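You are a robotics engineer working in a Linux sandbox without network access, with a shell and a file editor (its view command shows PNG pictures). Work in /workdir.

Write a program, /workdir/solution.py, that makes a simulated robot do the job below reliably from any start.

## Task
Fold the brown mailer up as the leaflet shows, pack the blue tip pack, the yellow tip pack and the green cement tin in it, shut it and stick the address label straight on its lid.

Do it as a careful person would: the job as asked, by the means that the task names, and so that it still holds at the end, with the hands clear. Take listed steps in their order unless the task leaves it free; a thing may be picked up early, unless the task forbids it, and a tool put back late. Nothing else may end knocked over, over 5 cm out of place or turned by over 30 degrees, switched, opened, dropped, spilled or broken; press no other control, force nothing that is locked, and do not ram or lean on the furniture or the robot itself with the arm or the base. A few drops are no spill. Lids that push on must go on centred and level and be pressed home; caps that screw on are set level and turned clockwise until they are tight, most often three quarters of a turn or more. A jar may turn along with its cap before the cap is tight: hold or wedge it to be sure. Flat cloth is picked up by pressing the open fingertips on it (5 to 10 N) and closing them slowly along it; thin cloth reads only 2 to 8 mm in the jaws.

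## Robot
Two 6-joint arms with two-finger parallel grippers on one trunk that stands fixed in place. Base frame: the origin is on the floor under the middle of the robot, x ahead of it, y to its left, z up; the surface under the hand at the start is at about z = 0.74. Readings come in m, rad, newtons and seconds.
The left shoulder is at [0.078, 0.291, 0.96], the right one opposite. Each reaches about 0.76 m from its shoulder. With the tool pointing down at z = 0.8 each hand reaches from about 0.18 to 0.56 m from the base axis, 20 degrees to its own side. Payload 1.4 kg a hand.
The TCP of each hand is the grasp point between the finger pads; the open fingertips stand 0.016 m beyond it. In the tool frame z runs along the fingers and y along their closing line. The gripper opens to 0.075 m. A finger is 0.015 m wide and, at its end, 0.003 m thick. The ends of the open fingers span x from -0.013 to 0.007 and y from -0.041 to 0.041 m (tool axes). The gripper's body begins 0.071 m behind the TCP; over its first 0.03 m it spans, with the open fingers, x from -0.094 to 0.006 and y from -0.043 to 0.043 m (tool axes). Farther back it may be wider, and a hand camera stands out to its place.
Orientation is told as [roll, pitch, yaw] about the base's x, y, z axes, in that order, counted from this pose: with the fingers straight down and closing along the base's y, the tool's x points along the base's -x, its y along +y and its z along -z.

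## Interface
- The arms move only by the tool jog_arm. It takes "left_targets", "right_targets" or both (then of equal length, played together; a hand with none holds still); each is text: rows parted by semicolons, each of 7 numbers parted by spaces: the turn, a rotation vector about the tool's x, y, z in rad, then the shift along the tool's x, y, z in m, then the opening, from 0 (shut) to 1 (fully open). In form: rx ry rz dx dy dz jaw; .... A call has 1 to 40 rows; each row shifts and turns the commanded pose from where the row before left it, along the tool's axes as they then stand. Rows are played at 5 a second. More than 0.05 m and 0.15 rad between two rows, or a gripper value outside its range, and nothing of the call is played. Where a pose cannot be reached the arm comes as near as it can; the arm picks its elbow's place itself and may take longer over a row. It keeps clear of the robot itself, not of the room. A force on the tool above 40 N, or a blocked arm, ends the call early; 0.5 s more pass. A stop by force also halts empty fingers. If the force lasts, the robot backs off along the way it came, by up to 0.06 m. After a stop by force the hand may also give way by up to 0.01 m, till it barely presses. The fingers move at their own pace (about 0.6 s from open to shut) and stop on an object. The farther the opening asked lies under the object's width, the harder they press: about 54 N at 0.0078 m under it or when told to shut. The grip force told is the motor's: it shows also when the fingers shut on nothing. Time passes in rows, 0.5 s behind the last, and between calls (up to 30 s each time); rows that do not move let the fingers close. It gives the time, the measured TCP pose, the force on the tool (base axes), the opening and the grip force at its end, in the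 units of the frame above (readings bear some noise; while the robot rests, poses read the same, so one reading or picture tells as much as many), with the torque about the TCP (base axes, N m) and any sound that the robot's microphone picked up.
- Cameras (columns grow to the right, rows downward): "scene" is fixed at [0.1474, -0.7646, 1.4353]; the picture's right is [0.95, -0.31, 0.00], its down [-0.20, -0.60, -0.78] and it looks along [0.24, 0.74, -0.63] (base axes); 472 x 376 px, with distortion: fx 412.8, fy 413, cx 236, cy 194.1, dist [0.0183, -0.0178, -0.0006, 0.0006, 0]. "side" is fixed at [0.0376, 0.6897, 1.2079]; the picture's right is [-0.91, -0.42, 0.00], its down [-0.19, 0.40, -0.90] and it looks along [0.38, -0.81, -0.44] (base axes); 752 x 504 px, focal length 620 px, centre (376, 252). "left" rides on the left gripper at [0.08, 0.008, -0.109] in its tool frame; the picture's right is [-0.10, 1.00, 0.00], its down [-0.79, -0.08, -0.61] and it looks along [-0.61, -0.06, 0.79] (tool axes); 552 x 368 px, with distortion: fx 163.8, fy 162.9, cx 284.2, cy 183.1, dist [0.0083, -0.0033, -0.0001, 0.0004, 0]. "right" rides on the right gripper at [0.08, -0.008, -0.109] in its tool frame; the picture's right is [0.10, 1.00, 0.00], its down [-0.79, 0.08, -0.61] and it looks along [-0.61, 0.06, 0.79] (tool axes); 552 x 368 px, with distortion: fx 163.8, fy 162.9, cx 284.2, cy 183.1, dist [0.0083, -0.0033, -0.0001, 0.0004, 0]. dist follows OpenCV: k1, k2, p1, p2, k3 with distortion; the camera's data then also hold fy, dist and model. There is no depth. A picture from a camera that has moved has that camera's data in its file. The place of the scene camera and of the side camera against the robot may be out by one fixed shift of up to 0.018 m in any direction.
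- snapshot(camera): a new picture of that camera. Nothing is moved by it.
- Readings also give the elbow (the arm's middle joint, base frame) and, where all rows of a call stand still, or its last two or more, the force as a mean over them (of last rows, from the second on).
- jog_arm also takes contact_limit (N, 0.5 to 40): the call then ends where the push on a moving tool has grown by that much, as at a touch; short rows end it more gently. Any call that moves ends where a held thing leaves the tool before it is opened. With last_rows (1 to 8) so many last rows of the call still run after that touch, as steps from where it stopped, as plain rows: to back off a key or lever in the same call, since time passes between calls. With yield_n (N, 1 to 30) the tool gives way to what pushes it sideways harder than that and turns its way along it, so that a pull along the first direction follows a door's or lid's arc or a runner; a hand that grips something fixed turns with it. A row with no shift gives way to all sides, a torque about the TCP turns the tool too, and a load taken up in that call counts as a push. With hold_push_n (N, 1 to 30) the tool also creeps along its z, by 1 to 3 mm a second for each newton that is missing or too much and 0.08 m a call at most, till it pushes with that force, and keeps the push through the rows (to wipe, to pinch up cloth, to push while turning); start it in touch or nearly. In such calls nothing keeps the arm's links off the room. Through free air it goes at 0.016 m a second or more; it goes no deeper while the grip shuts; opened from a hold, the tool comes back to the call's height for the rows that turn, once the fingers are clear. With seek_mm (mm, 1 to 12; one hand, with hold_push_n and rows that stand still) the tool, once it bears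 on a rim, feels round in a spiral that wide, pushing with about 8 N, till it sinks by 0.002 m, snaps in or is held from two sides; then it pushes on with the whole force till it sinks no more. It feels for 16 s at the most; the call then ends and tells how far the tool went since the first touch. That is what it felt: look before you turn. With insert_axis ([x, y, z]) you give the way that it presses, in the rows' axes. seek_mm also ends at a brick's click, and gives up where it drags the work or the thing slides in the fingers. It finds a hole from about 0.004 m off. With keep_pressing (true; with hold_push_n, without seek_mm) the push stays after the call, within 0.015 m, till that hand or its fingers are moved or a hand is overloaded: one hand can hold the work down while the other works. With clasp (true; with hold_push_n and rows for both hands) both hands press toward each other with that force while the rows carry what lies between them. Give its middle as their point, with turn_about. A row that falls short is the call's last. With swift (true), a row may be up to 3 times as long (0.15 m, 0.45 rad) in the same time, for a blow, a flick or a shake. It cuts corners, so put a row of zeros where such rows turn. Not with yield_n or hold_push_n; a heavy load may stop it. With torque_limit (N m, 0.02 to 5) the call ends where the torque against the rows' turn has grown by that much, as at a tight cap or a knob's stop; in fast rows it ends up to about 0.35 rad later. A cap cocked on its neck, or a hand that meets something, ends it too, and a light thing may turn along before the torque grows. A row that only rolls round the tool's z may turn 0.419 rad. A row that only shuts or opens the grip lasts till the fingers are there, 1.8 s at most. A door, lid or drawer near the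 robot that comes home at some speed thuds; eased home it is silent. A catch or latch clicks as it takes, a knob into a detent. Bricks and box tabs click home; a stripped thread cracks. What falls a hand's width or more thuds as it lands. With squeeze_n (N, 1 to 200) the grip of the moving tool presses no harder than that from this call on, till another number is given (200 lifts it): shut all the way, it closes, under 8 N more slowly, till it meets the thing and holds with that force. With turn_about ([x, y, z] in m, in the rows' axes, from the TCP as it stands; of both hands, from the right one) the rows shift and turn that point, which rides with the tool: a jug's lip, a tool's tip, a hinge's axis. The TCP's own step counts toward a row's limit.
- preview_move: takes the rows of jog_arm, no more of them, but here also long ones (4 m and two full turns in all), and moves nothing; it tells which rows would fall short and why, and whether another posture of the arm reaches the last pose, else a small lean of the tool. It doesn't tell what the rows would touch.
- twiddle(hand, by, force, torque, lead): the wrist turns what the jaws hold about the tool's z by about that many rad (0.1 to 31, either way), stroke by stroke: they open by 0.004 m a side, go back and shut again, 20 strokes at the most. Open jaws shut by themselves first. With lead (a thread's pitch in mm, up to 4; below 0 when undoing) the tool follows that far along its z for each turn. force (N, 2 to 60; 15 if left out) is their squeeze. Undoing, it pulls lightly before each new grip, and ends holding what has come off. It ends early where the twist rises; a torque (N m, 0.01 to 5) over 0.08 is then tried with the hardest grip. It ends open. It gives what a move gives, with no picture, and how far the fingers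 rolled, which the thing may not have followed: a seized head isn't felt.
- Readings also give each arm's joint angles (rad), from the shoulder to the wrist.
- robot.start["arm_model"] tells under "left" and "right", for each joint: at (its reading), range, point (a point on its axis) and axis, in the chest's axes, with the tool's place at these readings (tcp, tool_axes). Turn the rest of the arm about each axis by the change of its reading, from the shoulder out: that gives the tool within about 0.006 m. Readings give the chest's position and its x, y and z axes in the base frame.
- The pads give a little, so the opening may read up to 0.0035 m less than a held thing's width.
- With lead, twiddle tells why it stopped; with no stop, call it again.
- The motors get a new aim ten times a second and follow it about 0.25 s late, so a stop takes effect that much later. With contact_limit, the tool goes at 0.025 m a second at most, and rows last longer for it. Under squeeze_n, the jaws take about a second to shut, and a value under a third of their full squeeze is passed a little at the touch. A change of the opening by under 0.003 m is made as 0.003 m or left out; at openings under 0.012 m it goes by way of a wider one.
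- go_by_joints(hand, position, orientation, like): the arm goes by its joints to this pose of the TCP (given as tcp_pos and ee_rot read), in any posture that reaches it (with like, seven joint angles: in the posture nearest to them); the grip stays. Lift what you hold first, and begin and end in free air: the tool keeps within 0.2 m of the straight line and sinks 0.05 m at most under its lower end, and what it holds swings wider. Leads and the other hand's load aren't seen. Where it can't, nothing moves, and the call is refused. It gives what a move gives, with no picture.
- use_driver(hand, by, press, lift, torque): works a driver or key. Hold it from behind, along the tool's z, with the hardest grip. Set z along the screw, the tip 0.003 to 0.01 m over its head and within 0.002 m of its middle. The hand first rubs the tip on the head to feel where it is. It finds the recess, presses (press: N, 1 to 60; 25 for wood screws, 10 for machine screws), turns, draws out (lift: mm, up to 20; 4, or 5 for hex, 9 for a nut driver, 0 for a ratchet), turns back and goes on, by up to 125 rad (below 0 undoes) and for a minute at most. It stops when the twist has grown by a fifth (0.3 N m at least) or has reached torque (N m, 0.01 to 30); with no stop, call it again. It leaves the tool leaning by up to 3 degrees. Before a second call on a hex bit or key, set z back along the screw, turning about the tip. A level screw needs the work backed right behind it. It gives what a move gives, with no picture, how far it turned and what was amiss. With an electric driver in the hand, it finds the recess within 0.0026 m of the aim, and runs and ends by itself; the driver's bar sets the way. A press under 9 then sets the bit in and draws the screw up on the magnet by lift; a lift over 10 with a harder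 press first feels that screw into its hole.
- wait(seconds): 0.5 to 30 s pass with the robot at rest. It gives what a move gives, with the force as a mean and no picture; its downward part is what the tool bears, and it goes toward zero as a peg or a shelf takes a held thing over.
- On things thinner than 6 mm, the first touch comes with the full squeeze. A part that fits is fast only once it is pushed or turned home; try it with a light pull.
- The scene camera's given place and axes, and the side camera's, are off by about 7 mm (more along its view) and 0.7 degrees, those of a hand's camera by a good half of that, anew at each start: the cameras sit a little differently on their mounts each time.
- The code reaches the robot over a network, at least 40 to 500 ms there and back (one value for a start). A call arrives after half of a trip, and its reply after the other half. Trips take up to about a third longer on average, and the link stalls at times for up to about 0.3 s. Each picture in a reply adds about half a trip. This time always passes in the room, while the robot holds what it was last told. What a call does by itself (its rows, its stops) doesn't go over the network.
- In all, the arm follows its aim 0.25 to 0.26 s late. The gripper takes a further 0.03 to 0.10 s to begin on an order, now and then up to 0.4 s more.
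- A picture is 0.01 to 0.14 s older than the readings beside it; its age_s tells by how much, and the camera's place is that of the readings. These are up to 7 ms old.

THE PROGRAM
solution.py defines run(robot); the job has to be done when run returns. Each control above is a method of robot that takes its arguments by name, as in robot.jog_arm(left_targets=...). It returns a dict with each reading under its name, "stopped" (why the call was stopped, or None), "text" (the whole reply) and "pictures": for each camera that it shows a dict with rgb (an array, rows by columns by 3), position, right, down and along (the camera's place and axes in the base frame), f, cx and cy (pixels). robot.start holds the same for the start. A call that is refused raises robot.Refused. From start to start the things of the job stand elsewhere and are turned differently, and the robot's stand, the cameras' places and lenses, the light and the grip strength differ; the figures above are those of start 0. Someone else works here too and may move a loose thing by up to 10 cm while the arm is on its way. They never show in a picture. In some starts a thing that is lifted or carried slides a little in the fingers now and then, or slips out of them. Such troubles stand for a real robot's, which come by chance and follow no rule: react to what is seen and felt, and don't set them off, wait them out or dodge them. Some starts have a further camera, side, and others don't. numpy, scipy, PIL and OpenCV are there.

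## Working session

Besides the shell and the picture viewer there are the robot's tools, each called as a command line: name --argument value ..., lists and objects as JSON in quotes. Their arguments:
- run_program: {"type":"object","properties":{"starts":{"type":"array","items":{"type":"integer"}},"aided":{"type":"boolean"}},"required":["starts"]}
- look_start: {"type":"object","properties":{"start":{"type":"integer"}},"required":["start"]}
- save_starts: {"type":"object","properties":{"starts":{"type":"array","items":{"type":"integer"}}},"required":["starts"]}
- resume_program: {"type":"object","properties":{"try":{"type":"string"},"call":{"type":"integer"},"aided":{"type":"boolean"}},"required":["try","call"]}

Start 0 reads:
t: 0.0
left_tcp_pos: [0.2915, 0.1608, 1.0236]
left_ee_rot: [0.007, 0.014, 0.0]
left_wrist_force: [-0.1, 0.4, 0.1]
left_ft_torque: [0.04, 0.0, -0.01]
left_width: 0.075
left_finger_force: 0.0
left_joint angles: [0.468, 0.168, 0.0, 1.473, 1.517, 1.571, 0.468]
left_elbow: [0.1169, 0.2711, 1.2199]
right_tcp_pos: [0.3134, -0.1133, 0.9888]
right_ee_rot: [0.003, 0.003, 0.004]
right_wrist_force: [-0.2, 0.4, 0.2]
right_ft_torque: [0.0, -0.01, -0.02]
right_width: 0.075
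right_finger_force: 0.0
right_joint angles: [0.559, 0.307, 0.0, 1.435, 1.401, 1.567, 0.555]
right_elbow: [0.1449, -0.247, 1.2119]
chest position: [-0.0001, -0.0001, 0.9601]
chest axes: [[1.0, 0.0, 0.0], [0.0, 1.0, 0.0], [0.0, 0.0, 1.0]]
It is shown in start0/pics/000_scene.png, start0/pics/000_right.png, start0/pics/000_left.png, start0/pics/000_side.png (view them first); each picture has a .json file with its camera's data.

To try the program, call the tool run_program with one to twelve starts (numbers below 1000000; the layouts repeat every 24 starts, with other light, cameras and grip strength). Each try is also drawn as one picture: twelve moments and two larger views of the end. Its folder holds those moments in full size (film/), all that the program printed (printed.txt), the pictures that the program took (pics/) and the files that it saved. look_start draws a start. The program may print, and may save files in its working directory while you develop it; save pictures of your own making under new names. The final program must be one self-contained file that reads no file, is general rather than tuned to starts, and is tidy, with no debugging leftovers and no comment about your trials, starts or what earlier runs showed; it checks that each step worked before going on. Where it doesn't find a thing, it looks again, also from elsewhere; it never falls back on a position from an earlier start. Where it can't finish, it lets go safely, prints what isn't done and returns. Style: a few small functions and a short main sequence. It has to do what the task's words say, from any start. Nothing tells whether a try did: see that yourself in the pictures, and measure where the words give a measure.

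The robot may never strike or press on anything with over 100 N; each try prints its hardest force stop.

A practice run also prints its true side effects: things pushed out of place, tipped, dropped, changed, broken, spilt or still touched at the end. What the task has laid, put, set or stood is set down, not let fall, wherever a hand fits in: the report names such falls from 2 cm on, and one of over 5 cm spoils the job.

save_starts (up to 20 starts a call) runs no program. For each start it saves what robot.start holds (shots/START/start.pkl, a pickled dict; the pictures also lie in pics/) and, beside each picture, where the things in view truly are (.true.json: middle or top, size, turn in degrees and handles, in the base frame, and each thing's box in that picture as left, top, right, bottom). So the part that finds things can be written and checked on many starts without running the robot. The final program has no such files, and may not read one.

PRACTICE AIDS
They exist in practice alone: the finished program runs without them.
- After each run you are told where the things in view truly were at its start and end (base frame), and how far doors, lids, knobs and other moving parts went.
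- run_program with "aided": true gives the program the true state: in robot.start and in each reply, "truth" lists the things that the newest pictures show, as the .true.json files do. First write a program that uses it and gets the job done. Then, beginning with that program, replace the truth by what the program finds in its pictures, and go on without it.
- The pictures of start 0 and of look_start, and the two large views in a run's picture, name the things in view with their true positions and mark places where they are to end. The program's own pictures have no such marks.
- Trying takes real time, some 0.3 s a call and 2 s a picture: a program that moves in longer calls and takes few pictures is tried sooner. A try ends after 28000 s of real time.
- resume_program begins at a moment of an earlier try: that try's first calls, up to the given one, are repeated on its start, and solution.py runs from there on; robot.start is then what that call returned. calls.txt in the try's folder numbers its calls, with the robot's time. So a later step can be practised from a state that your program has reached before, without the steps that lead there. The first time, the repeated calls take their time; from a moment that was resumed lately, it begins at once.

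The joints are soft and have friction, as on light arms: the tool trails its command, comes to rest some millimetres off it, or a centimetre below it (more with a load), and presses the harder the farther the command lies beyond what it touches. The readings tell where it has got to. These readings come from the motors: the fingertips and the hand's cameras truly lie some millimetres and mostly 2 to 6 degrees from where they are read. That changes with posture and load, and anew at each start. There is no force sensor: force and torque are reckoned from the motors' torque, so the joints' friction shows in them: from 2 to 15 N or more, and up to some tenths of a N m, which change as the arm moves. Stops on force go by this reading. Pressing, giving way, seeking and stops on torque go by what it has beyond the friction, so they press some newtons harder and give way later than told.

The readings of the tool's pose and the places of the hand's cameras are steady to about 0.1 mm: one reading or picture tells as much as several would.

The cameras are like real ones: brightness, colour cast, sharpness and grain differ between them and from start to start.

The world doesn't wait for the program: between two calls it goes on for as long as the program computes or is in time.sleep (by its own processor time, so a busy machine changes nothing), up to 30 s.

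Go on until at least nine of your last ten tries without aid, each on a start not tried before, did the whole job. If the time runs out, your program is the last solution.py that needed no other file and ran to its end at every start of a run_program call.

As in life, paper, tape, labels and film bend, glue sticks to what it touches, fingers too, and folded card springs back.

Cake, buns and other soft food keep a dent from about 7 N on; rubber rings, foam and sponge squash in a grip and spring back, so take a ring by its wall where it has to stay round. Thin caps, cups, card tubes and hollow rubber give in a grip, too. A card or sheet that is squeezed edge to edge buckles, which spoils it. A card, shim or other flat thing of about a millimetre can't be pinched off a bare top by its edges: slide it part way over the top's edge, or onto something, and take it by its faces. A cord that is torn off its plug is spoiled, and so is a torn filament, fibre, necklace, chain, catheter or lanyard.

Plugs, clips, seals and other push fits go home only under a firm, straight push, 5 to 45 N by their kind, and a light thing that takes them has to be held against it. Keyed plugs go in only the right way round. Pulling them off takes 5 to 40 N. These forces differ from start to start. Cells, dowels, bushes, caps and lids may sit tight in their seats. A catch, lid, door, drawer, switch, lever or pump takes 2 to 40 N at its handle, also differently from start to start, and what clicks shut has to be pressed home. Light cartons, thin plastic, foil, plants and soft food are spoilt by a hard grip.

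```bash
cd /workdir; ls -laR . | head -50; cat start0/pics/*.json; nproc; free -g; python3 -V
```

```text
.:
total 16
drwxr-xr-x  4 agent agent 4096 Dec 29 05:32 .
drwxr-xr-x 22 root  root  4096 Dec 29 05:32 ..
drwxr-xr-x  2 agent agent 4096 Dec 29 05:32 pics
drwxr-xr-x  3 agent agent 4096 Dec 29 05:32 start0

./pics:
total 8
drwxr-xr-x 2 agent agent 4096 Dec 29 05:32 .
drwxr-xr-x 4 agent agent 4096 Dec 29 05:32 ..

./start0:
total 12
drwxr-xr-x 3 agent agent 4096 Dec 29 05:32 .
drwxr-xr-x 4 agent agent 4096 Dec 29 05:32 ..
drwxr-xr-x 2 agent agent 4096 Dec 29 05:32 pics

./start0/pics:
total 1372
drwxr-xr-x 2 agent agent   4096 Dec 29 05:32 .
drwxr-xr-x 3 agent agent   4096 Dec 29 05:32 ..
-rw-r--r-- 1 agent agent    278 Jan  1  1970 000_left.json
-rw-r--r-- 1 agent agent 261158 Jan  1  1970 000_left.png
-rw-r--r-- 1 agent agent    276 Jan  1  1970 000_right.json
-rw-r--r-- 1 agent agent 262944 Jan  1  1970 000_right.png
-rw-r--r-- 1 agent agent    278 Jan  1  1970 000_scene.json
-rw-r--r-- 1 agent agent 266287 Jan  1  1970 000_scene.png
-rw-r--r-- 1 agent agent    198 Jan  1  1970 000_side.json
-rw-r--r-- 1 agent agent 580261 Jan  1  1970 000_side.png
{"position": [0.2122, 0.1674, 1.1326], "right": [0.0945, 0.9956, 0.0062], "down": [0.7955, -0.0792, 0.6007], "along": [0.5985, -0.0519, -0.7995], "f": 163.8, "cx": 284.2, "cy": 183.1, "fy": 162.9, "dist": [0.0083, -0.0033, -0.0001, 0.0004, 0], "model": "radial", "age_s": 0.026}{"position": [0.2338, -0.123, 1.0996], "right": [-0.1042, 0.9946, 0.0034], "down": [0.7884, 0.0805, 0.6099], "along": [0.6063, 0.0662, -0.7925], "f": 163.8, "cx": 284.2, "cy": 183.1, "fy": 162.9, "dist": [0.0083, -0.0033, -0.0001, 0.0004, 0], "model": "radial", "age_s": 0.05}{"position": [0.1474, -0.7646, 1.4353], "right": [0.9502, -0.3117, 0.0], "down":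 [-0.1955, -0.5959, -0.7789], "along": [0.2428, 0.7401, -0.6271], "f": 412.8, "cx": 236.0, "cy": 194.1, "fy": 413.0, "dist": [0.0183, -0.0178, -0.0006, 0.0006, 0], "model": "radial", "age_s": 0.032}{"position": [0.0376, 0.6897, 1.2079], "right": [-0.9062, -0.4228, 0.0], "down": [-0.1858, 0.3983, -0.8982], "along": [0.3798, -0.814, -0.4395], "f": 619.9, "cx": 376.0, "cy": 252.0, "age_s": 0.033}2
               total        used        free      shared  buff/cache   available
Mem:               3           0           3           0           0           3
Swap:              0           0           0
Python 3.13.15
```

View /workdir/start0/pics/000_scene.png

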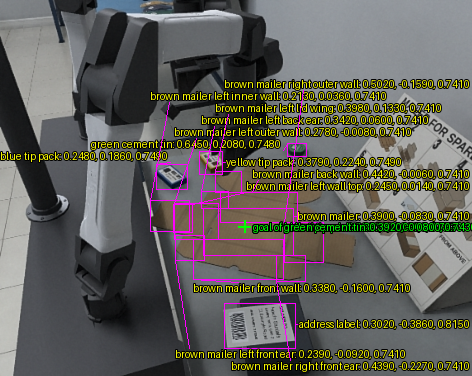

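View /workdir/start0/pics/000_side.png

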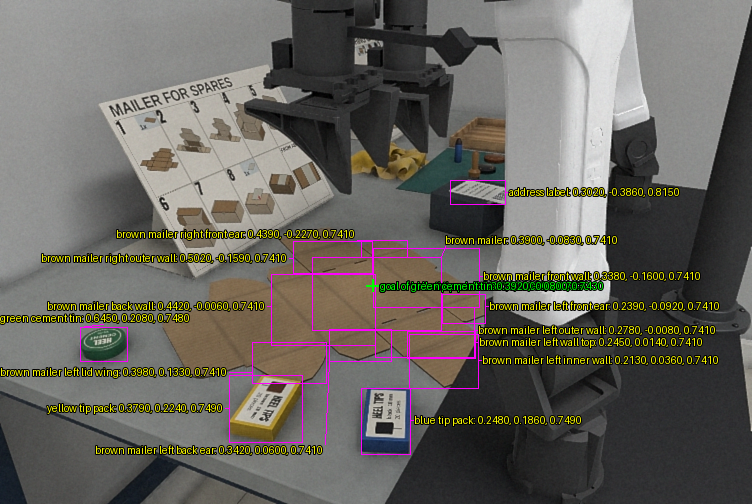

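View /workdir/start0/pics/000_left.png

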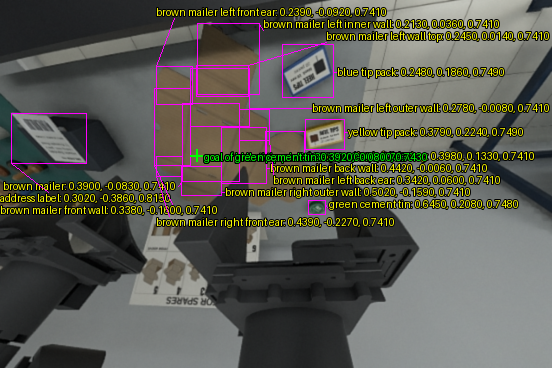

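View /workdir/start0/pics/000_right.png

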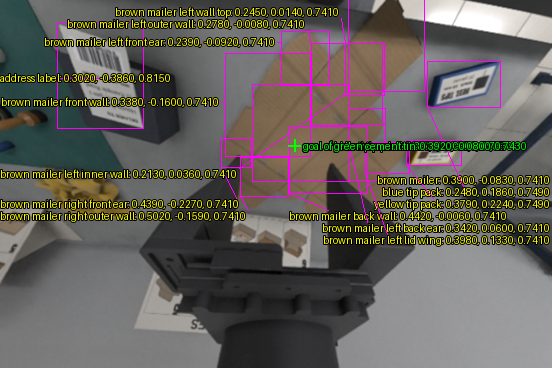

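save_starts --starts '[0,1,2,3,4,5,6,7,8,9,10,11]'

```text
shots/0: start.pkl, pics/000_scene.true.json, pics/000_right.true.json, pics/000_left.true.json, pics/000_side.true.json
shots/1: start.pkl, pics/000_scene.true.json, pics/000_right.true.json, pics/000_left.true.json, pics/000_side.true.json
shots/2: start.pkl, pics/000_scene.true.json, pics/000_right.true.json, pics/000_left.true.json, pics/000_side.true.json
shots/3: start.pkl, pics/000_scene.true.json, pics/000_right.true.json, pics/000_left.true.json, pics/000_side.true.json
shots/4: start.pkl, pics/000_scene.true.json, pics/000_right.true.json, pics/000_left.true.json, pics/000_side.true.json
shots/5: start.pkl, pics/000_scene.true.json, pics/000_right.true.json, pics/000_left.true.json, pics/000_side.true.json
shots/6: start.pkl, pics/000_scene.true.json, pics/000_right.true.json, pics/000_left.true.json, pics/000_side.true.json
shots/7: start.pkl, pics/000_scene.true.json, pics/000_right.true.json, pics/000_left.true.json, pics/000_side.true.json
shots/8: start.pkl, pics/000_scene.true.json, pics/000_right.true.json, pics/000_left.true.json, pics/000_side.true.json
shots/9: start.pkl, pics/000_scene.true.json, pics/000_right.true.json, pics/000_left.true.json, pics/000_side.true.json
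shots/10: start.pkl, pics/000_scene.true.json, pics/000_right.true.json, pics/000_left.true.json, pics/000_side.true.json
shots/11: start.pkl, pics/000_scene.true.json, pics/000_right.true.json, pics/000_left.true.json, pics/000_side.true.json
```

save_starts --starts '[12,13,14,15,16,17,18,19,20,21,22,23]'

```text
shots/12: start.pkl, pics/000_scene.true.json, pics/000_right.true.json, pics/000_left.true.json, pics/000_side.true.json
shots/13: start.pkl, pics/000_scene.true.json, pics/000_right.true.json, pics/000_left.true.json, pics/000_side.true.json
shots/14: start.pkl, pics/000_scene.true.json, pics/000_right.true.json, pics/000_left.true.json, pics/000_side.true.json
shots/15: start.pkl, pics/000_scene.true.json, pics/000_right.true.json, pics/000_left.true.json, pics/000_side.true.json
shots/16: start.pkl, pics/000_scene.true.json, pics/000_right.true.json, pics/000_left.true.json, pics/000_side.true.json
shots/17: start.pkl, pics/000_scene.true.json, pics/000_right.true.json, pics/000_left.true.json, pics/000_side.true.json
shots/18: start.pkl, pics/000_scene.true.json, pics/000_right.true.json, pics/000_left.true.json, pics/000_side.true.json
shots/19: start.pkl, pics/000_scene.true.json, pics/000_right.true.json, pics/000_left.true.json, pics/000_side.true.json
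shots/20: start.pkl, pics/000_scene.true.json, pics/000_right.true.json, pics/000_left.true.json, pics/000_side.true.json
shots/21: start.pkl, pics/000_scene.true.json, pics/000_right.true.json, pics/000_left.true.json, pics/000_side.true.json
shots/22: start.pkl, pics/000_scene.true.json, pics/000_right.true.json, pics/000_left.true.json, pics/000_side.true.json
shots/23: start.pkl, pics/000_scene.true.json, pics/000_right.true.json, pics/000_left.true.json, pics/000_side.true.json
```

```bash
cd /workdir; ls -R shots/0; cat shots/0/pics/000_scene.true.json; python3 -c "
import pickle
d=pickle.load(open('shots/0/start.pkl','rb'))
for k,v in d.items():
    if k=='pictures':
        for c,p in v.items(): print(c,{a:(b if a!='rgb' else b.shape) for a,b in p.items()})
    else: print(k,':',v)
"; pip list 2>/dev/null
```

```text
shots/0:
pics
start.pkl

shots/0/pics:
000_left.json
000_left.png
000_left.true.json
000_right.json
000_right.png
000_right.true.json
000_scene.json
000_scene.png
000_scene.true.json
000_side.json
000_side.png
000_side.true.json
{"time_s": 0.0, "things": [{"name": "brown mailer", "centre": [0.39, -0.083, 0.741], "size": [0.196, 0.113, 0.003], "yaw": -34.0, "tilt": 0, "foot_top_z": [0.74, 0.743], "box": [203, 208, 293, 255]}, {"name": "blue tip pack", "centre": [0.248, 0.186, 0.749], "size": [0.085, 0.05, 0.018], "yaw": -69.0, "tilt": 0, "foot_top_z": [0.74, 0.758], "box": [156, 164, 187, 189]}, {"name": "brown mailer inside", "top": [0.392, -0.08, 0.743], "size": [0.152, 0.086], "yaw": -34.0}, {"name": "yellow tip pack", "centre": [0.379, 0.224, 0.749], "size": [0.085, 0.05, 0.018], "yaw": 100.0, "tilt": 0, "foot_top_z": [0.74, 0.758], "box": [199, 151, 222, 174]}, {"name": "green cement tin", "centre": [0.645, 0.208, 0.748], "size": [0.056, 0.056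, 0.017], "yaw": 44.0, "tilt": 0, "foot_top_z": [0.74, 0.757], "box": [287, 143, 306, 156]}, {"name": "address label", "centre": [0.302, -0.386, 0.815], "size": [0.076, 0.114, 0.0], "yaw": -101.0, "tilt": 0, "foot_top_z": [0.814, 0.816], "box": [224, 303, 295, 348]}, {"name": "brown mailer front wall", "centre": [0.338, -0.16, 0.741], "moves": "turns", "axis": [-0.83, 0.56, 0.0], "pivot": [0.359, -0.13, 0.741], "now": 0.0, "shut_open": [90.0, 0.0], "box": [193, 239, 283, 279]}, {"name": "brown mailer left front ear", "centre": [0.239, -0.092, 0.741], "handles": [[0.226, -0.078, 0.741]], "moves": "turns", "axis": [0.56, 0.83, 0.0], "pivot": [0.259, -0.108, 0.741], "now": -0.0, "shut_open": [90.0, 0.0], "box": [175, 235, 204, 260]}, {"name": "brown mailer left outer wall", "centre": [0.278, -0.008, 0.741], "moves": "turns", "axis": [0.56, 0.83, 0.0], "pivot": [0.309, -0.029, 0.741], "now": -0.0, "shut_open": [90.0, 0.0], "box": [174, 203, 218, 239]}, {"name": "brown mailer left wall top", "centre": [0.245, 0.014, 0.741], "moves": "turns", "axis": [0.56, 0.83, 0.0], "pivot": [0.248, 0.012, 0.741], "now": 0.0, "shut_open": [90.0, 0.0], "box": [173, 204, 192, 232]}, {"name": "brown mailer right front ear", "centre": [0.439, -0.227, 0.741], "handles": [[0.457, -0.234, 0.741]], "moves": "turns", "axis": [-0.56, -0.83, 0.0], "pivot": [0.417, -0.214, 0.741], "now": -0.0, "shut_open": [90.0, 0.0], "box": [276, 255, 305, 281]}, {"name": "brown mailer back wall", "centre": [0.442, -0.006, 0.741], "moves": "turns", "axis": [0.83, -0.56, 0.0], "pivot": [0.422, -0.037, 0.741], "now": -0.0, "shut_open": [90.0, 0.0], "box": [220, 192, 297, 222]}, {"name": "brown mailer left back ear", "centre": [0.342, 0.06, 0.741], "handles": [[0.323, 0.067, 0.741]], "moves": "turns", "axis": [0.56, 0.83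, 0.0], "pivot": [0.364, 0.047, 0.741], "now": 0.0, "shut_open": [90.0, 0.0], "box": [201, 191, 228, 208]}, {"name": "brown mailer left lid wing", "centre": [0.398, 0.133, 0.741], "handles": [[0.38, 0.158, 0.741]], "moves": "turns", "axis": [0.56, 0.83, 0.0], "pivot": [0.42, 0.117, 0.741], "now": 0.0, "shut_open": [90.0, 0.0], "box": [215, 171, 241, 192]}, {"name": "brown mailer left inner wall", "centre": [0.213, 0.036, 0.741], "handles": [[0.189, 0.052, 0.741]], "moves": "turns", "axis": [0.56, 0.83, 0.0], "pivot": [0.242, 0.016, 0.741], "now": 0.0, "shut_open": [90.0, 0.0], "box": [150, 200, 189, 231]}, {"name": "brown mailer right outer wall", "centre": [0.502, -0.159, 0.741], "moves": "turns", "axis": [-0.56, -0.83, 0.0], "pivot": [0.472, -0.138, 0.741], "now": -0.0, "shut_open": [90.0, 0.0], "box": [284, 222, 323, 262]}]}stopped : None
text : t: 0.0
left_tcp_pos: [0.2915, 0.1608, 1.0236]
left_ee_rot: [0.007, 0.014, 0.0]
left_wrist_force: [-0.1, 0.4, 0.1]
left_ft_torque: [0.04, 0.0, -0.01]
left_width: 0.075
left_finger_force: 0.0
left_joint angles: [0.468, 0.168, 0.0, 1.473, 1.517, 1.571, 0.468]
left_elbow: [0.1169, 0.2711, 1.2199]
right_tcp_pos: [0.3134, -0.1133, 0.9888]
right_ee_rot: [0.003, 0.003, 0.004]
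right_wrist_force: [-0.2, 0.4, 0.2]
right_ft_torque: [0.0, -0.01, -0.02]
right_width: 0.075
right_finger_force: 0.0
right_joint angles: [0.559, 0.307, 0.0, 1.435, 1.401, 1.567, 0.555]
right_elbow: [0.1449, -0.247, 1.2119]
chest position: [-0.0001, -0.0001, 0.9601]
chest axes: [[1.0, 0.0, 0.0], [0.0, 1.0, 0.0], [0.0, 0.0, 1.0]]
t : 0.0
left_tcp_pos : [0.2915, 0.1608, 1.0236]
left_ee_rot : [0.007, 0.014, 0.0]
left_wrist_force : [-0.1, 0.4, 0.1]
left_ft_torque : [0.04, 0.0, -0.01]
left_width : 0.075
left_finger_force : 0.0
left_joint angles : [0.468, 0.168, 0.0, 1.473, 1.517, 1.571, 0.468]
left_elbow : [0.1169, 0.2711, 1.2199]
right_tcp_pos : [0.3134, -0.1133, 0.9888]
right_ee_rot : [0.003, 0.003, 0.004]
right_wrist_force : [-0.2, 0.4, 0.2]
right_ft_torque : [0.0, -0.01, -0.02]
right_width : 0.075
right_finger_force : 0.0
right_joint angles : [0.559, 0.307, 0.0, 1.435, 1.401, 1.567, 0.555]
right_elbow : [0.1449, -0.247, 1.2119]
chest position : [-0.0001, -0.0001, 0.9601]
chest axes : [[1.0, 0.0, 0.0], [0.0, 1.0, 0.0], [0.0, 0.0, 1.0]]
scene {'position': array([ 0.1474, -0.7646,  1.4353]), 'right': array([ 0.9502, -0.3117,  0.    ]), 'down': array([-0.1955, -0.5959, -0.7789]), 'along': array([ 0.2428,  0.7401, -0.6271]), 'f': 412.8, 'cx': 236.0, 'cy': 194.1, 'fy': 413.0, 'dist': array([ 0.0183, -0.0178, -0.0006,  0.0006,  0.    ]), 'model': 'radial', 'age_s': 0.032, 'rgb': (376, 472, 3)}
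right {'position': array([ 0.2338, -0.123 ,  1.0996]), 'right': array([-0.1042,  0.9946,  0.0034]), 'down': array([0.7884, 0.0805, 0.6099]), 'along': array([ 0.6063,  0.0662, -0.7925]), 'f': 163.8, 'cx': 284.2, 'cy': 183.1, 'fy': 162.9, 'dist': array([ 0.0083, -0.0033, -0.0001,  0.0004,  0.    ]), 'model': 'radial', 'age_s': 0.05, 'rgb': (368, 552, 3)}
left {'position': array([0.2122, 0.1674, 1.1326]), 'right': array([0.0945, 0.9956, 0.0062]), 'down': array([ 0.7955, -0.0792,  0.6007]), 'along': array([ 0.5985, -0.0519, -0.7995]), 'f': 163.8, 'cx': 284.2, 'cy': 183.1, 'fy': 162.9, 'dist': array([ 0.0083, -0.0033, -0.0001,  0.0004,  0.    ]), 'model': 'radial', 'age_s': 0.026, 'rgb': (368, 552, 3)}
side {'position': array([0.0376, 0.6897, 1.2079]), 'right': array([-0.9062, -0.4228,  0.    ]), 'down': array([-0.1858,  0.3983, -0.8982]), 'along': array([ 0.3798, -0.814 , -0.4395]), 'f': 619.9, 'cx': 376.0, 'cy': 252.0, 'age_s': 0.033, 'rgb': (504, 752, 3)}
arm_model : {'left': {'at': [0.46792, 0.1672, 0.0, 1.47306, 1.51721, 1.57097, 0.46845], 'range': [[-2.58309, 3.01942], [-1.53589, 2.05949], [0.0, 0.0], [0.03491, 3.05433], [-1.53589, 1.53589], [0.03491, 3.10669], [-2.05949, 2.05949]], 'point': [[0.06, 0.3, -0.0409], [0.0778, 0.291, 0.0], [0.0778, 0.291, 0.0], [0.117, 0.2711, 0.2603], [0.3389, 0.159, 0.3032], [0.3731, 0.1418, 0.2286], [0.3374, 0.1598, 0.1939]], 'axis': [[0.0, 0.0, -1.0], [0.451, 0.8925, 0.0], [0.0, 0.0, 0.0], [0.451, 0.8925, 0.0], [0.451, 0.8925, 0.0], [0.8924, -0.451, -0.0157], [0.014, -0.0072, 0.9999]], 'slides': [False, False, False, False, False, False, False], 'tcp': [0.2915, 0.1608, 0.0635], 'tool_axes': [[-0.9999, -0.0005, 0.014], [-0.0004, 1.0, 0.0072], [-0.014, 0.0072, -0.9999]]}, 'right': {'at': [0.5592, 0.30788, 0.0, 1.43431, 1.4008, 1.56643, 0.55554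], 'range': [[-2.58309, 3.01942], [-1.53589, 2.05949], [0.0, 0.0], [0.03491, 3.05433], [-1.53589, 1.53589], [0.03491, 3.10669], [-2.05949, 2.05949]], 'point': [[0.06, -0.3, -0.0409], [0.0769, -0.2894, 0.0], [0.0769, -0.2894, 0.0], [0.1448, -0.2469, 0.2516], [0.3581, -0.1134, 0.2689], [0.3915, -0.0926, 0.1948], [0.3579, -0.1134, 0.1596]], 'axis': [[0.0, 0.0, 1.0], [-0.5305, 0.8477, 0.0], [0.0, 0.0, 0.0], [-0.5305, 0.8477, 0.0], [-0.5305, 0.8477, 0.0], [-0.8477, -0.5305, 0.0015], [-0.0036, 0.0029, -1.0]], 'slides': [False, False, False, False, False, False, False], 'tcp': [0.3134, -0.1132, 0.0288], 'tool_axes': [[-1.0, -0.0037, 0.0036], [-0.0037, 1.0, 0.0029], [-0.0036, 0.0029, -1.0]]}}
```

```bash
cd /workdir; mkdir -p tools v; python3 -c "
import scipy, cv2, PIL, numpy; print(scipy.__version__, cv2.__version__, PIL.__version__, numpy.__version__)
try:
    import matplotlib; print('mpl')
except Exception as e: print(e)
try:
    import mujoco; print('mj')
except Exception as e: print(e)
"
python3 -c "
from PIL import Image
im=Image.open('shots/0/pics/000_side.png'); print(im.size)
im.crop((80,50,380,300)).resize((1500,1250),Image.LANCZOS).save('v/a.png')
im=Image.open('shots/0/pics/000_scene.png'); im.resize((1416,1128),Image.LANCZOS).save('v/b.png')
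"
python3 - <<'E'
import json,glob
for s in range(24):
    T={}
    for f in glob.glob(f'/workdir/shots/{s}/pics/*.true.json'):
        for t in json.load(open(f))['things']: T[t['name']]=t
    print(s, ' | '.join(f"{n[:6]} {T[n].get('centre')} {T[n].get('size')} {T[n].get('yaw')}" for n in ['brown mailer','blue tip pack','yellow tip pack','green cement tin','address label'] if n in T))
    if s<3: print(list(T))
E
```

```text
1.16.1 4.12.0 12.3.0 2.3.5
No module named 'matplotlib'
mj
(752, 504)
0 brown  [0.39, -0.083, 0.741] [0.196, 0.113, 0.003] -34.0 | blue t [0.248, 0.186, 0.749] [0.085, 0.05, 0.018] -69.0 | yellow [0.379, 0.224, 0.749] [0.085, 0.05, 0.018] 100.0 | green  [0.645, 0.208, 0.748] [0.056, 0.056, 0.017] 44.0 | addres [0.302, -0.386, 0.815] [0.076, 0.114, 0.0] -101.0
['brown mailer', 'blue tip pack', 'brown mailer inside', 'yellow tip pack', 'green cement tin', 'address label', 'brown mailer front wall', 'brown mailer left front ear', 'brown mailer left outer wall', 'brown mailer left wall top', 'brown mailer right front ear', 'brown mailer back wall', 'brown mailer left back ear', 'brown mailer left lid wing', 'brown mailer left inner wall', 'brown mailer right outer wall']
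1 brown  [0.319, -0.118, 0.741] [0.196, 0.113, 0.003] -102.0 | blue t [0.465, 0.061, 0.749] [0.085, 0.05, 0.018] -6.0 | yellow [0.243, 0.206, 0.749] [0.085, 0.05, 0.018] -55.0 | green  [0.582, 0.113, 0.748] [0.056, 0.056, 0.017] 31.0 | addres [0.361, -0.481, 0.815] [0.076, 0.114, 0.0] -68.0
['brown mailer', 'blue tip pack', 'brown mailer inside', 'yellow tip pack', 'green cement tin', 'address label', 'brown mailer right back ear', 'brown mailer right outer wall', 'brown mailer back wall', 'brown mailer right wall top', 'brown mailer right lid wing', 'brown mailer right front ear', 'brown mailer right inner wall', 'brown mailer front wall', 'brown mailer lid', 'brown mailer left front ear']
2 brown  [0.364, -0.092, 0.741] [0.196, 0.113, 0.003] -98.0 | blue t [0.382, 0.242, 0.749] [0.085, 0.05, 0.018] 2.0 | yellow [0.493, 0.205, 0.749] [0.085, 0.05, 0.018] 78.0 | green  [0.645, 0.051, 0.748] [0.056, 0.056, 0.017] 116.0 | addres [0.514, -0.36, 0.815] [0.076, 0.114, 0.0] -84.0
['brown mailer', 'blue tip pack', 'brown mailer inside', 'yellow tip pack', 'green cement tin', 'address label', 'brown mailer front wall', 'brown mailer right front ear', 'brown mailer right outer wall', 'brown mailer right wall top', 'brown mailer back wall', 'brown mailer left inner wall', 'brown mailer right back ear', 'brown mailer left front ear', 'brown mailer left wall top', 'brown mailer right inner wall']
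3 brown  [0.407, -0.13, 0.741] [0.196, 0.113, 0.003] -81.0 | blue t [0.632, 0.129, 0.749] [0.085, 0.05, 0.018] 15.0 | yellow [0.52, 0.126, 0.749] [0.085, 0.05, 0.018] -113.0 | green  [0.325, 0.174, 0.748] [0.056, 0.056, 0.017] 109.0 | addres [0.447, -0.474, 0.815] [0.076, 0.114, 0.0] -85.0
4 brown  [0.399, 0.005, 0.741] [0.196, 0.113, 0.003] -79.0 | blue t [0.419, 0.318, 0.749] [0.085, 0.05, 0.018] -8.0 | yellow [0.644, 0.246, 0.749] [0.085, 0.05, 0.018] -16.0 | green  [0.537, 0.261, 0.748] [0.056, 0.056, 0.017] 4.0 | addres [0.339, -0.369, 0.815] [0.076, 0.114, 0.0] -90.0
5 brown  [0.422, -0.038, 0.741] [0.196, 0.113, 0.003] -154.0 | blue t [0.289, 0.188, 0.749] [0.085, 0.05, 0.018] -139.0 | yellow [0.422, 0.225, 0.749] [0.085, 0.05, 0.018] -107.0 | green  [0.513, 0.22, 0.748] [0.056, 0.056, 0.017] -75.0 | addres [0.27, -0.394, 0.815] [0.076, 0.114, 0.0] -78.0
6 brown  [0.435, -0.05, 0.741] [0.196, 0.113, 0.003] -86.0 | blue t [0.344, 0.237, 0.749] [0.085, 0.05, 0.018] 49.0 | yellow [0.643, 0.233, 0.749] [0.085, 0.05, 0.018] 103.0 | green  [0.71, 0.117, 0.748] [0.056, 0.056, 0.017] 29.0 | addres [0.552, -0.327, 0.815] [0.076, 0.114, 0.0] -113.0
7 brown  [0.448, -0.046, 0.741] [0.196, 0.113, 0.003] -83.0 | blue t [0.739, 0.276, 0.749] [0.085, 0.05, 0.018] 151.0 | yellow [0.545, 0.288, 0.749] [0.085, 0.05, 0.018] -36.0 | green  [0.619, 0.181, 0.748] [0.056, 0.056, 0.017] 79.0 | addres [0.617, -0.38, 0.815] [0.076, 0.114, 0.0] -65.0
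8 brown  [0.428, -0.095, 0.741] [0.196, 0.113, 0.003] -111.0 | blue t [0.388, 0.217, 0.749] [0.085, 0.05, 0.018] -152.0 | yellow [0.558, 0.196, 0.749] [0.085, 0.05, 0.018] -163.0 | green  [0.684, 0.136, 0.748] [0.056, 0.056, 0.017] -163.0 | addres [0.476, -0.367, 0.815] [0.076, 0.114, 0.0] -121.0
9 brown  [0.449, -0.139, 0.741] [0.196, 0.113, 0.003] -83.0 | blue t [0.392, 0.171, 0.749] [0.085, 0.05, 0.018] 68.0 | yellow [0.672, 0.168, 0.749] [0.085, 0.05, 0.018] 11.0 | green  [0.545, 0.124, 0.748] [0.056, 0.056, 0.017] -38.0 | addres [0.582, -0.43, 0.815] [0.076, 0.114, 0.0] -115.0
10 brown  [0.342, -0.008, 0.741] [0.196, 0.113, 0.003] -79.0 | blue t [0.401, 0.282, 0.749] [0.085, 0.05, 0.018] 167.0 | yellow [0.511, 0.315, 0.749] [0.085, 0.05, 0.018] 66.0 | green  [0.618, 0.267, 0.748] [0.056, 0.056, 0.017] -80.0 | addres [0.554, -0.278, 0.815] [0.076, 0.114, 0.0] -105.0
11 brown  [0.421, -0.001, 0.741] [0.196, 0.113, 0.003] -98.0 | blue t [0.369, 0.274, 0.749] [0.085, 0.05, 0.018] -116.0 | yellow [0.551, 0.285, 0.749] [0.085, 0.05, 0.018] 166.0 | green  [0.632, 0.184, 0.748] [0.056, 0.056, 0.017] 66.0 | addres [0.54, -0.367, 0.815] [0.076, 0.114, 0.0] -99.0
12 brown  [0.434, -0.084, 0.741] [0.196, 0.113, 0.003] -81.0 | blue t [0.406, 0.233, 0.749] [0.085, 0.05, 0.018] 107.0 | yellow [0.589, 0.238, 0.749] [0.085, 0.05, 0.018] 104.0 | green  [0.498, 0.234, 0.748] [0.056, 0.056, 0.017] -135.0 | addres [0.57, -0.384, 0.815] [0.076, 0.114, 0.0] -115.0
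13 brown  [0.393, -0.047, 0.741] [0.196, 0.113, 0.003] -57.0 | blue t [0.483, 0.269, 0.749] [0.085, 0.05, 0.018] 6.0 | yellow [0.682, 0.186, 0.749] [0.085, 0.05, 0.018] -80.0 | green  [0.599, 0.242, 0.748] [0.056, 0.056, 0.017] -159.0 | addres [0.545, -0.369, 0.815] [0.076, 0.114, 0.0] -109.0
14 brown  [0.392, 0.033, 0.741] [0.196, 0.113, 0.003] -65.0 | blue t [0.456, 0.353, 0.749] [0.085, 0.05, 0.018] 115.0 | yellow [0.653, 0.331, 0.749] [0.085, 0.05, 0.018] -21.0 | green  [0.76, 0.339, 0.748] [0.056, 0.056, 0.017] -170.0 | addres [0.598, -0.198, 0.815] [0.076, 0.114, 0.0] -81.0
15 brown  [0.41, -0.035, 0.741] [0.196, 0.113, 0.003] -73.0 | blue t [0.408, 0.296, 0.749] [0.085, 0.05, 0.018] 3.0 | yellow [0.469, 0.226, 0.749] [0.085, 0.05, 0.018] -2.0 | green  [0.578, 0.285, 0.748] [0.056, 0.056, 0.017] -112.0 | addres [0.278, -0.305, 0.815] [0.076, 0.114, 0.0] -68.0
16 brown  [0.345, 0.038, 0.741] [0.196, 0.113, 0.003] -104.0 | blue t [0.487, 0.39, 0.749] [0.085, 0.05, 0.018] 175.0 | yellow [0.534, 0.247, 0.749] [0.085, 0.05, 0.018] 47.0 | green  [0.646, 0.288, 0.748] [0.056, 0.056, 0.017] 135.0 | addres [0.391, -0.274, 0.815] [0.076, 0.114, 0.0] -78.0
17 brown  [0.451, 0.073, 0.741] [0.196, 0.113, 0.003] -114.0 | blue t [0.385, 0.319, 0.749] [0.085, 0.05, 0.018] -45.0 | yellow [0.746, 0.346, 0.749] [0.085, 0.05, 0.018] 0.0 | green  [0.69, 0.236, 0.748] [0.056, 0.056, 0.017] -110.0 | addres [0.535, -0.327, 0.815] [0.076, 0.114, 0.0] -97.0
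18 brown  [0.433, 0.021, 0.741] [0.196, 0.113, 0.003] -90.0 | blue t [0.573, 0.335, 0.749] [0.085, 0.05, 0.018] 121.0 | yellow [0.604, 0.212, 0.749] [0.085, 0.05, 0.018] -170.0 | green  [0.695, 0.351, 0.748] [0.056, 0.056, 0.017] -35.0 | addres [0.474, -0.315, 0.815] [0.076, 0.114, 0.0] -78.0
19 brown  [0.344, -0.01, 0.741] [0.196, 0.113, 0.003] -103.0 | blue t [0.51, 0.196, 0.749] [0.085, 0.05, 0.018] 97.0 | yellow [0.639, 0.159, 0.749] [0.085, 0.05, 0.018] -172.0 | green  [0.629, 0.245, 0.748] [0.056, 0.056, 0.017] -64.0 | addres [0.517, -0.43, 0.815] [0.076, 0.114, 0.0] -83.0
20 brown  [0.356, -0.052, 0.741] [0.196, 0.113, 0.003] -72.0 | blue t [0.292, 0.292, 0.749] [0.085, 0.05, 0.018] -166.0 | yellow [0.448, 0.286, 0.749] [0.085, 0.05, 0.018] 148.0 | green  [0.575, 0.233, 0.748] [0.056, 0.056, 0.017] -49.0 | addres [0.54, -0.306, 0.815] [0.076, 0.114, 0.0] -99.0
21 brown  [0.286, 0.049, 0.741] [0.196, 0.113, 0.003] -82.0 | blue t [0.415, 0.284, 0.749] [0.085, 0.05, 0.018] 114.0 | yellow [0.572, 0.223, 0.749] [0.085, 0.05, 0.018] 4.0 | green  [0.549, 0.308, 0.748] [0.056, 0.056, 0.017] -20.0 | addres [0.267, -0.391, 0.815] [0.076, 0.114, 0.0] -87.0
22 brown  [0.342, -0.038, 0.741] [0.196, 0.113, 0.003] -108.0 | blue t [0.281, 0.234, 0.749] [0.085, 0.05, 0.018] 132.0 | yellow [0.461, 0.235, 0.749] [0.085, 0.05, 0.018] 24.0 | green  [0.535, 0.132, 0.748] [0.056, 0.056, 0.017] 70.0 | addres [0.494, -0.339, 0.815] [0.076, 0.114, 0.0] -86.0
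23 brown  [0.439, -0.051, 0.741] [0.196, 0.113, 0.003] -81.0 | blue t [0.416, 0.289, 0.749] [0.085, 0.05, 0.018] 107.0 | yellow [0.522, 0.287, 0.749] [0.085, 0.05, 0.018] -9.0 | green  [0.562, 0.188, 0.748] [0.056, 0.056, 0.017] 162.0 | addres [0.571, -0.348, 0.815] [0.076, 0.114, 0.0] -58.0
```

View /workdir/v/a.png

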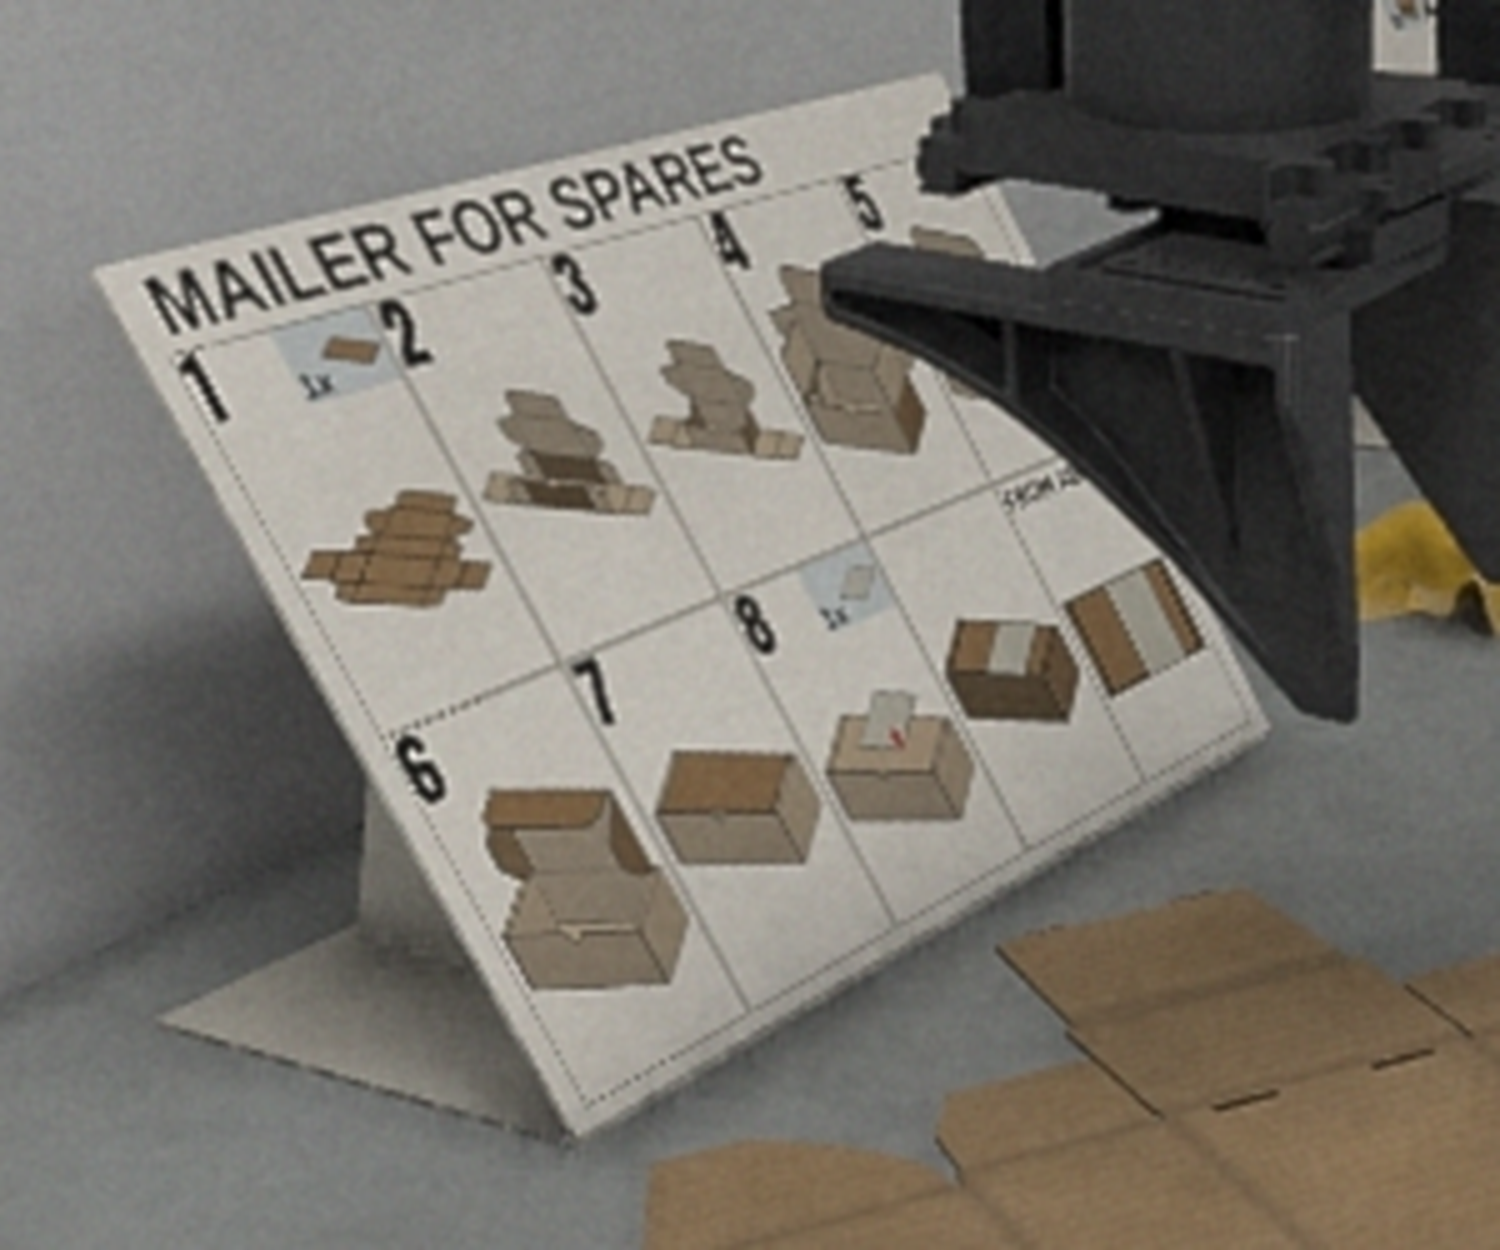

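View /workdir/v/b.png

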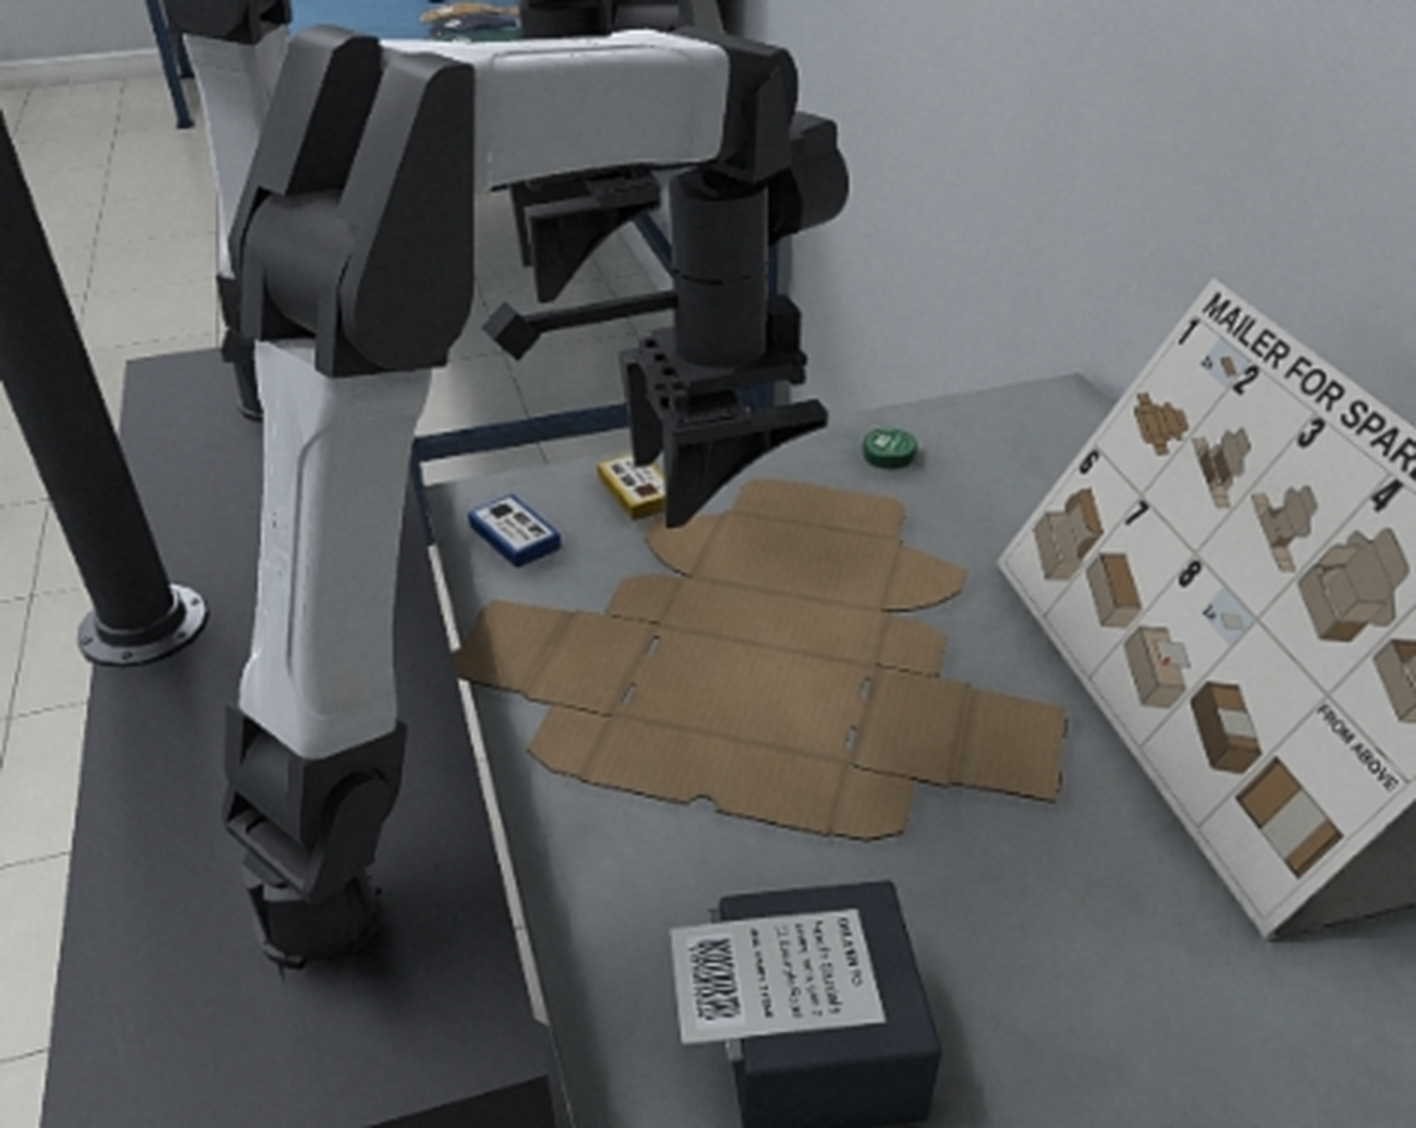

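```bash
cd /workdir; python3 -c "
import mujoco; print(mujoco.__version__)
from PIL import Image, ImageDraw
import os
for k in range(2):
    W=Image.new('RGB',(472*4,376*3))
    for i in range(12):
        s=k*12+i
        im=Image.open(f'shots/{s}/pics/000_scene.png'); print(s,im.size, [Image.open(f'shots/{s}/pics/000_{c}.png').size for c in ('side','left','right')])
        im=im.resize((472,376)); ImageDraw.Draw(im).text((5,5),str(s),fill='red')
        W.paste(im,((i%4)*472,(i//4)*376))
    W.save(f'v/scenes{k}.png')
"
```

```text
3.10.0
0 (472, 376) [(752, 504), (552, 368), (552, 368)]
1 (472, 376) [(752, 504), (552, 368), (552, 368)]
2 (472, 376) [(752, 504), (552, 368), (552, 368)]
3 (472, 376) [(752, 504), (552, 368), (552, 368)]
4 (472, 376) [(752, 504), (552, 368), (552, 368)]
5 (472, 376) [(752, 504), (552, 368), (552, 368)]
6 (472, 376) [(752, 504), (552, 368), (552, 368)]
7 (472, 376) [(752, 504), (552, 368), (552, 368)]
8 (472, 376) [(752, 504), (552, 368), (552, 368)]
9 (472, 376) [(752, 504), (552, 368), (552, 368)]
10 (472, 376) [(752, 504), (552, 368), (552, 368)]
11 (472, 376) [(752, 504), (552, 368), (552, 368)]
12 (472, 376) [(752, 504), (552, 368), (552, 368)]
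13 (472, 376) [(752, 504), (552, 368), (552, 368)]
14 (472, 376) [(752, 504), (552, 368), (552, 368)]
15 (472, 376) [(752, 504), (552, 368), (552, 368)]
16 (472, 376) [(752, 504), (552, 368), (552, 368)]
17 (472, 376) [(752, 504), (552, 368), (552, 368)]
18 (472, 376) [(752, 504), (552, 368), (552, 368)]
19 (472, 376) [(752, 504), (552, 368), (552, 368)]
20 (472, 376) [(752, 504), (552, 368), (552, 368)]
21 (472, 376) [(752, 504), (552, 368), (552, 368)]
22 (472, 376) [(752, 504), (552, 368), (552, 368)]
23 (472, 376) [(752, 504), (552, 368), (552, 368)]
```

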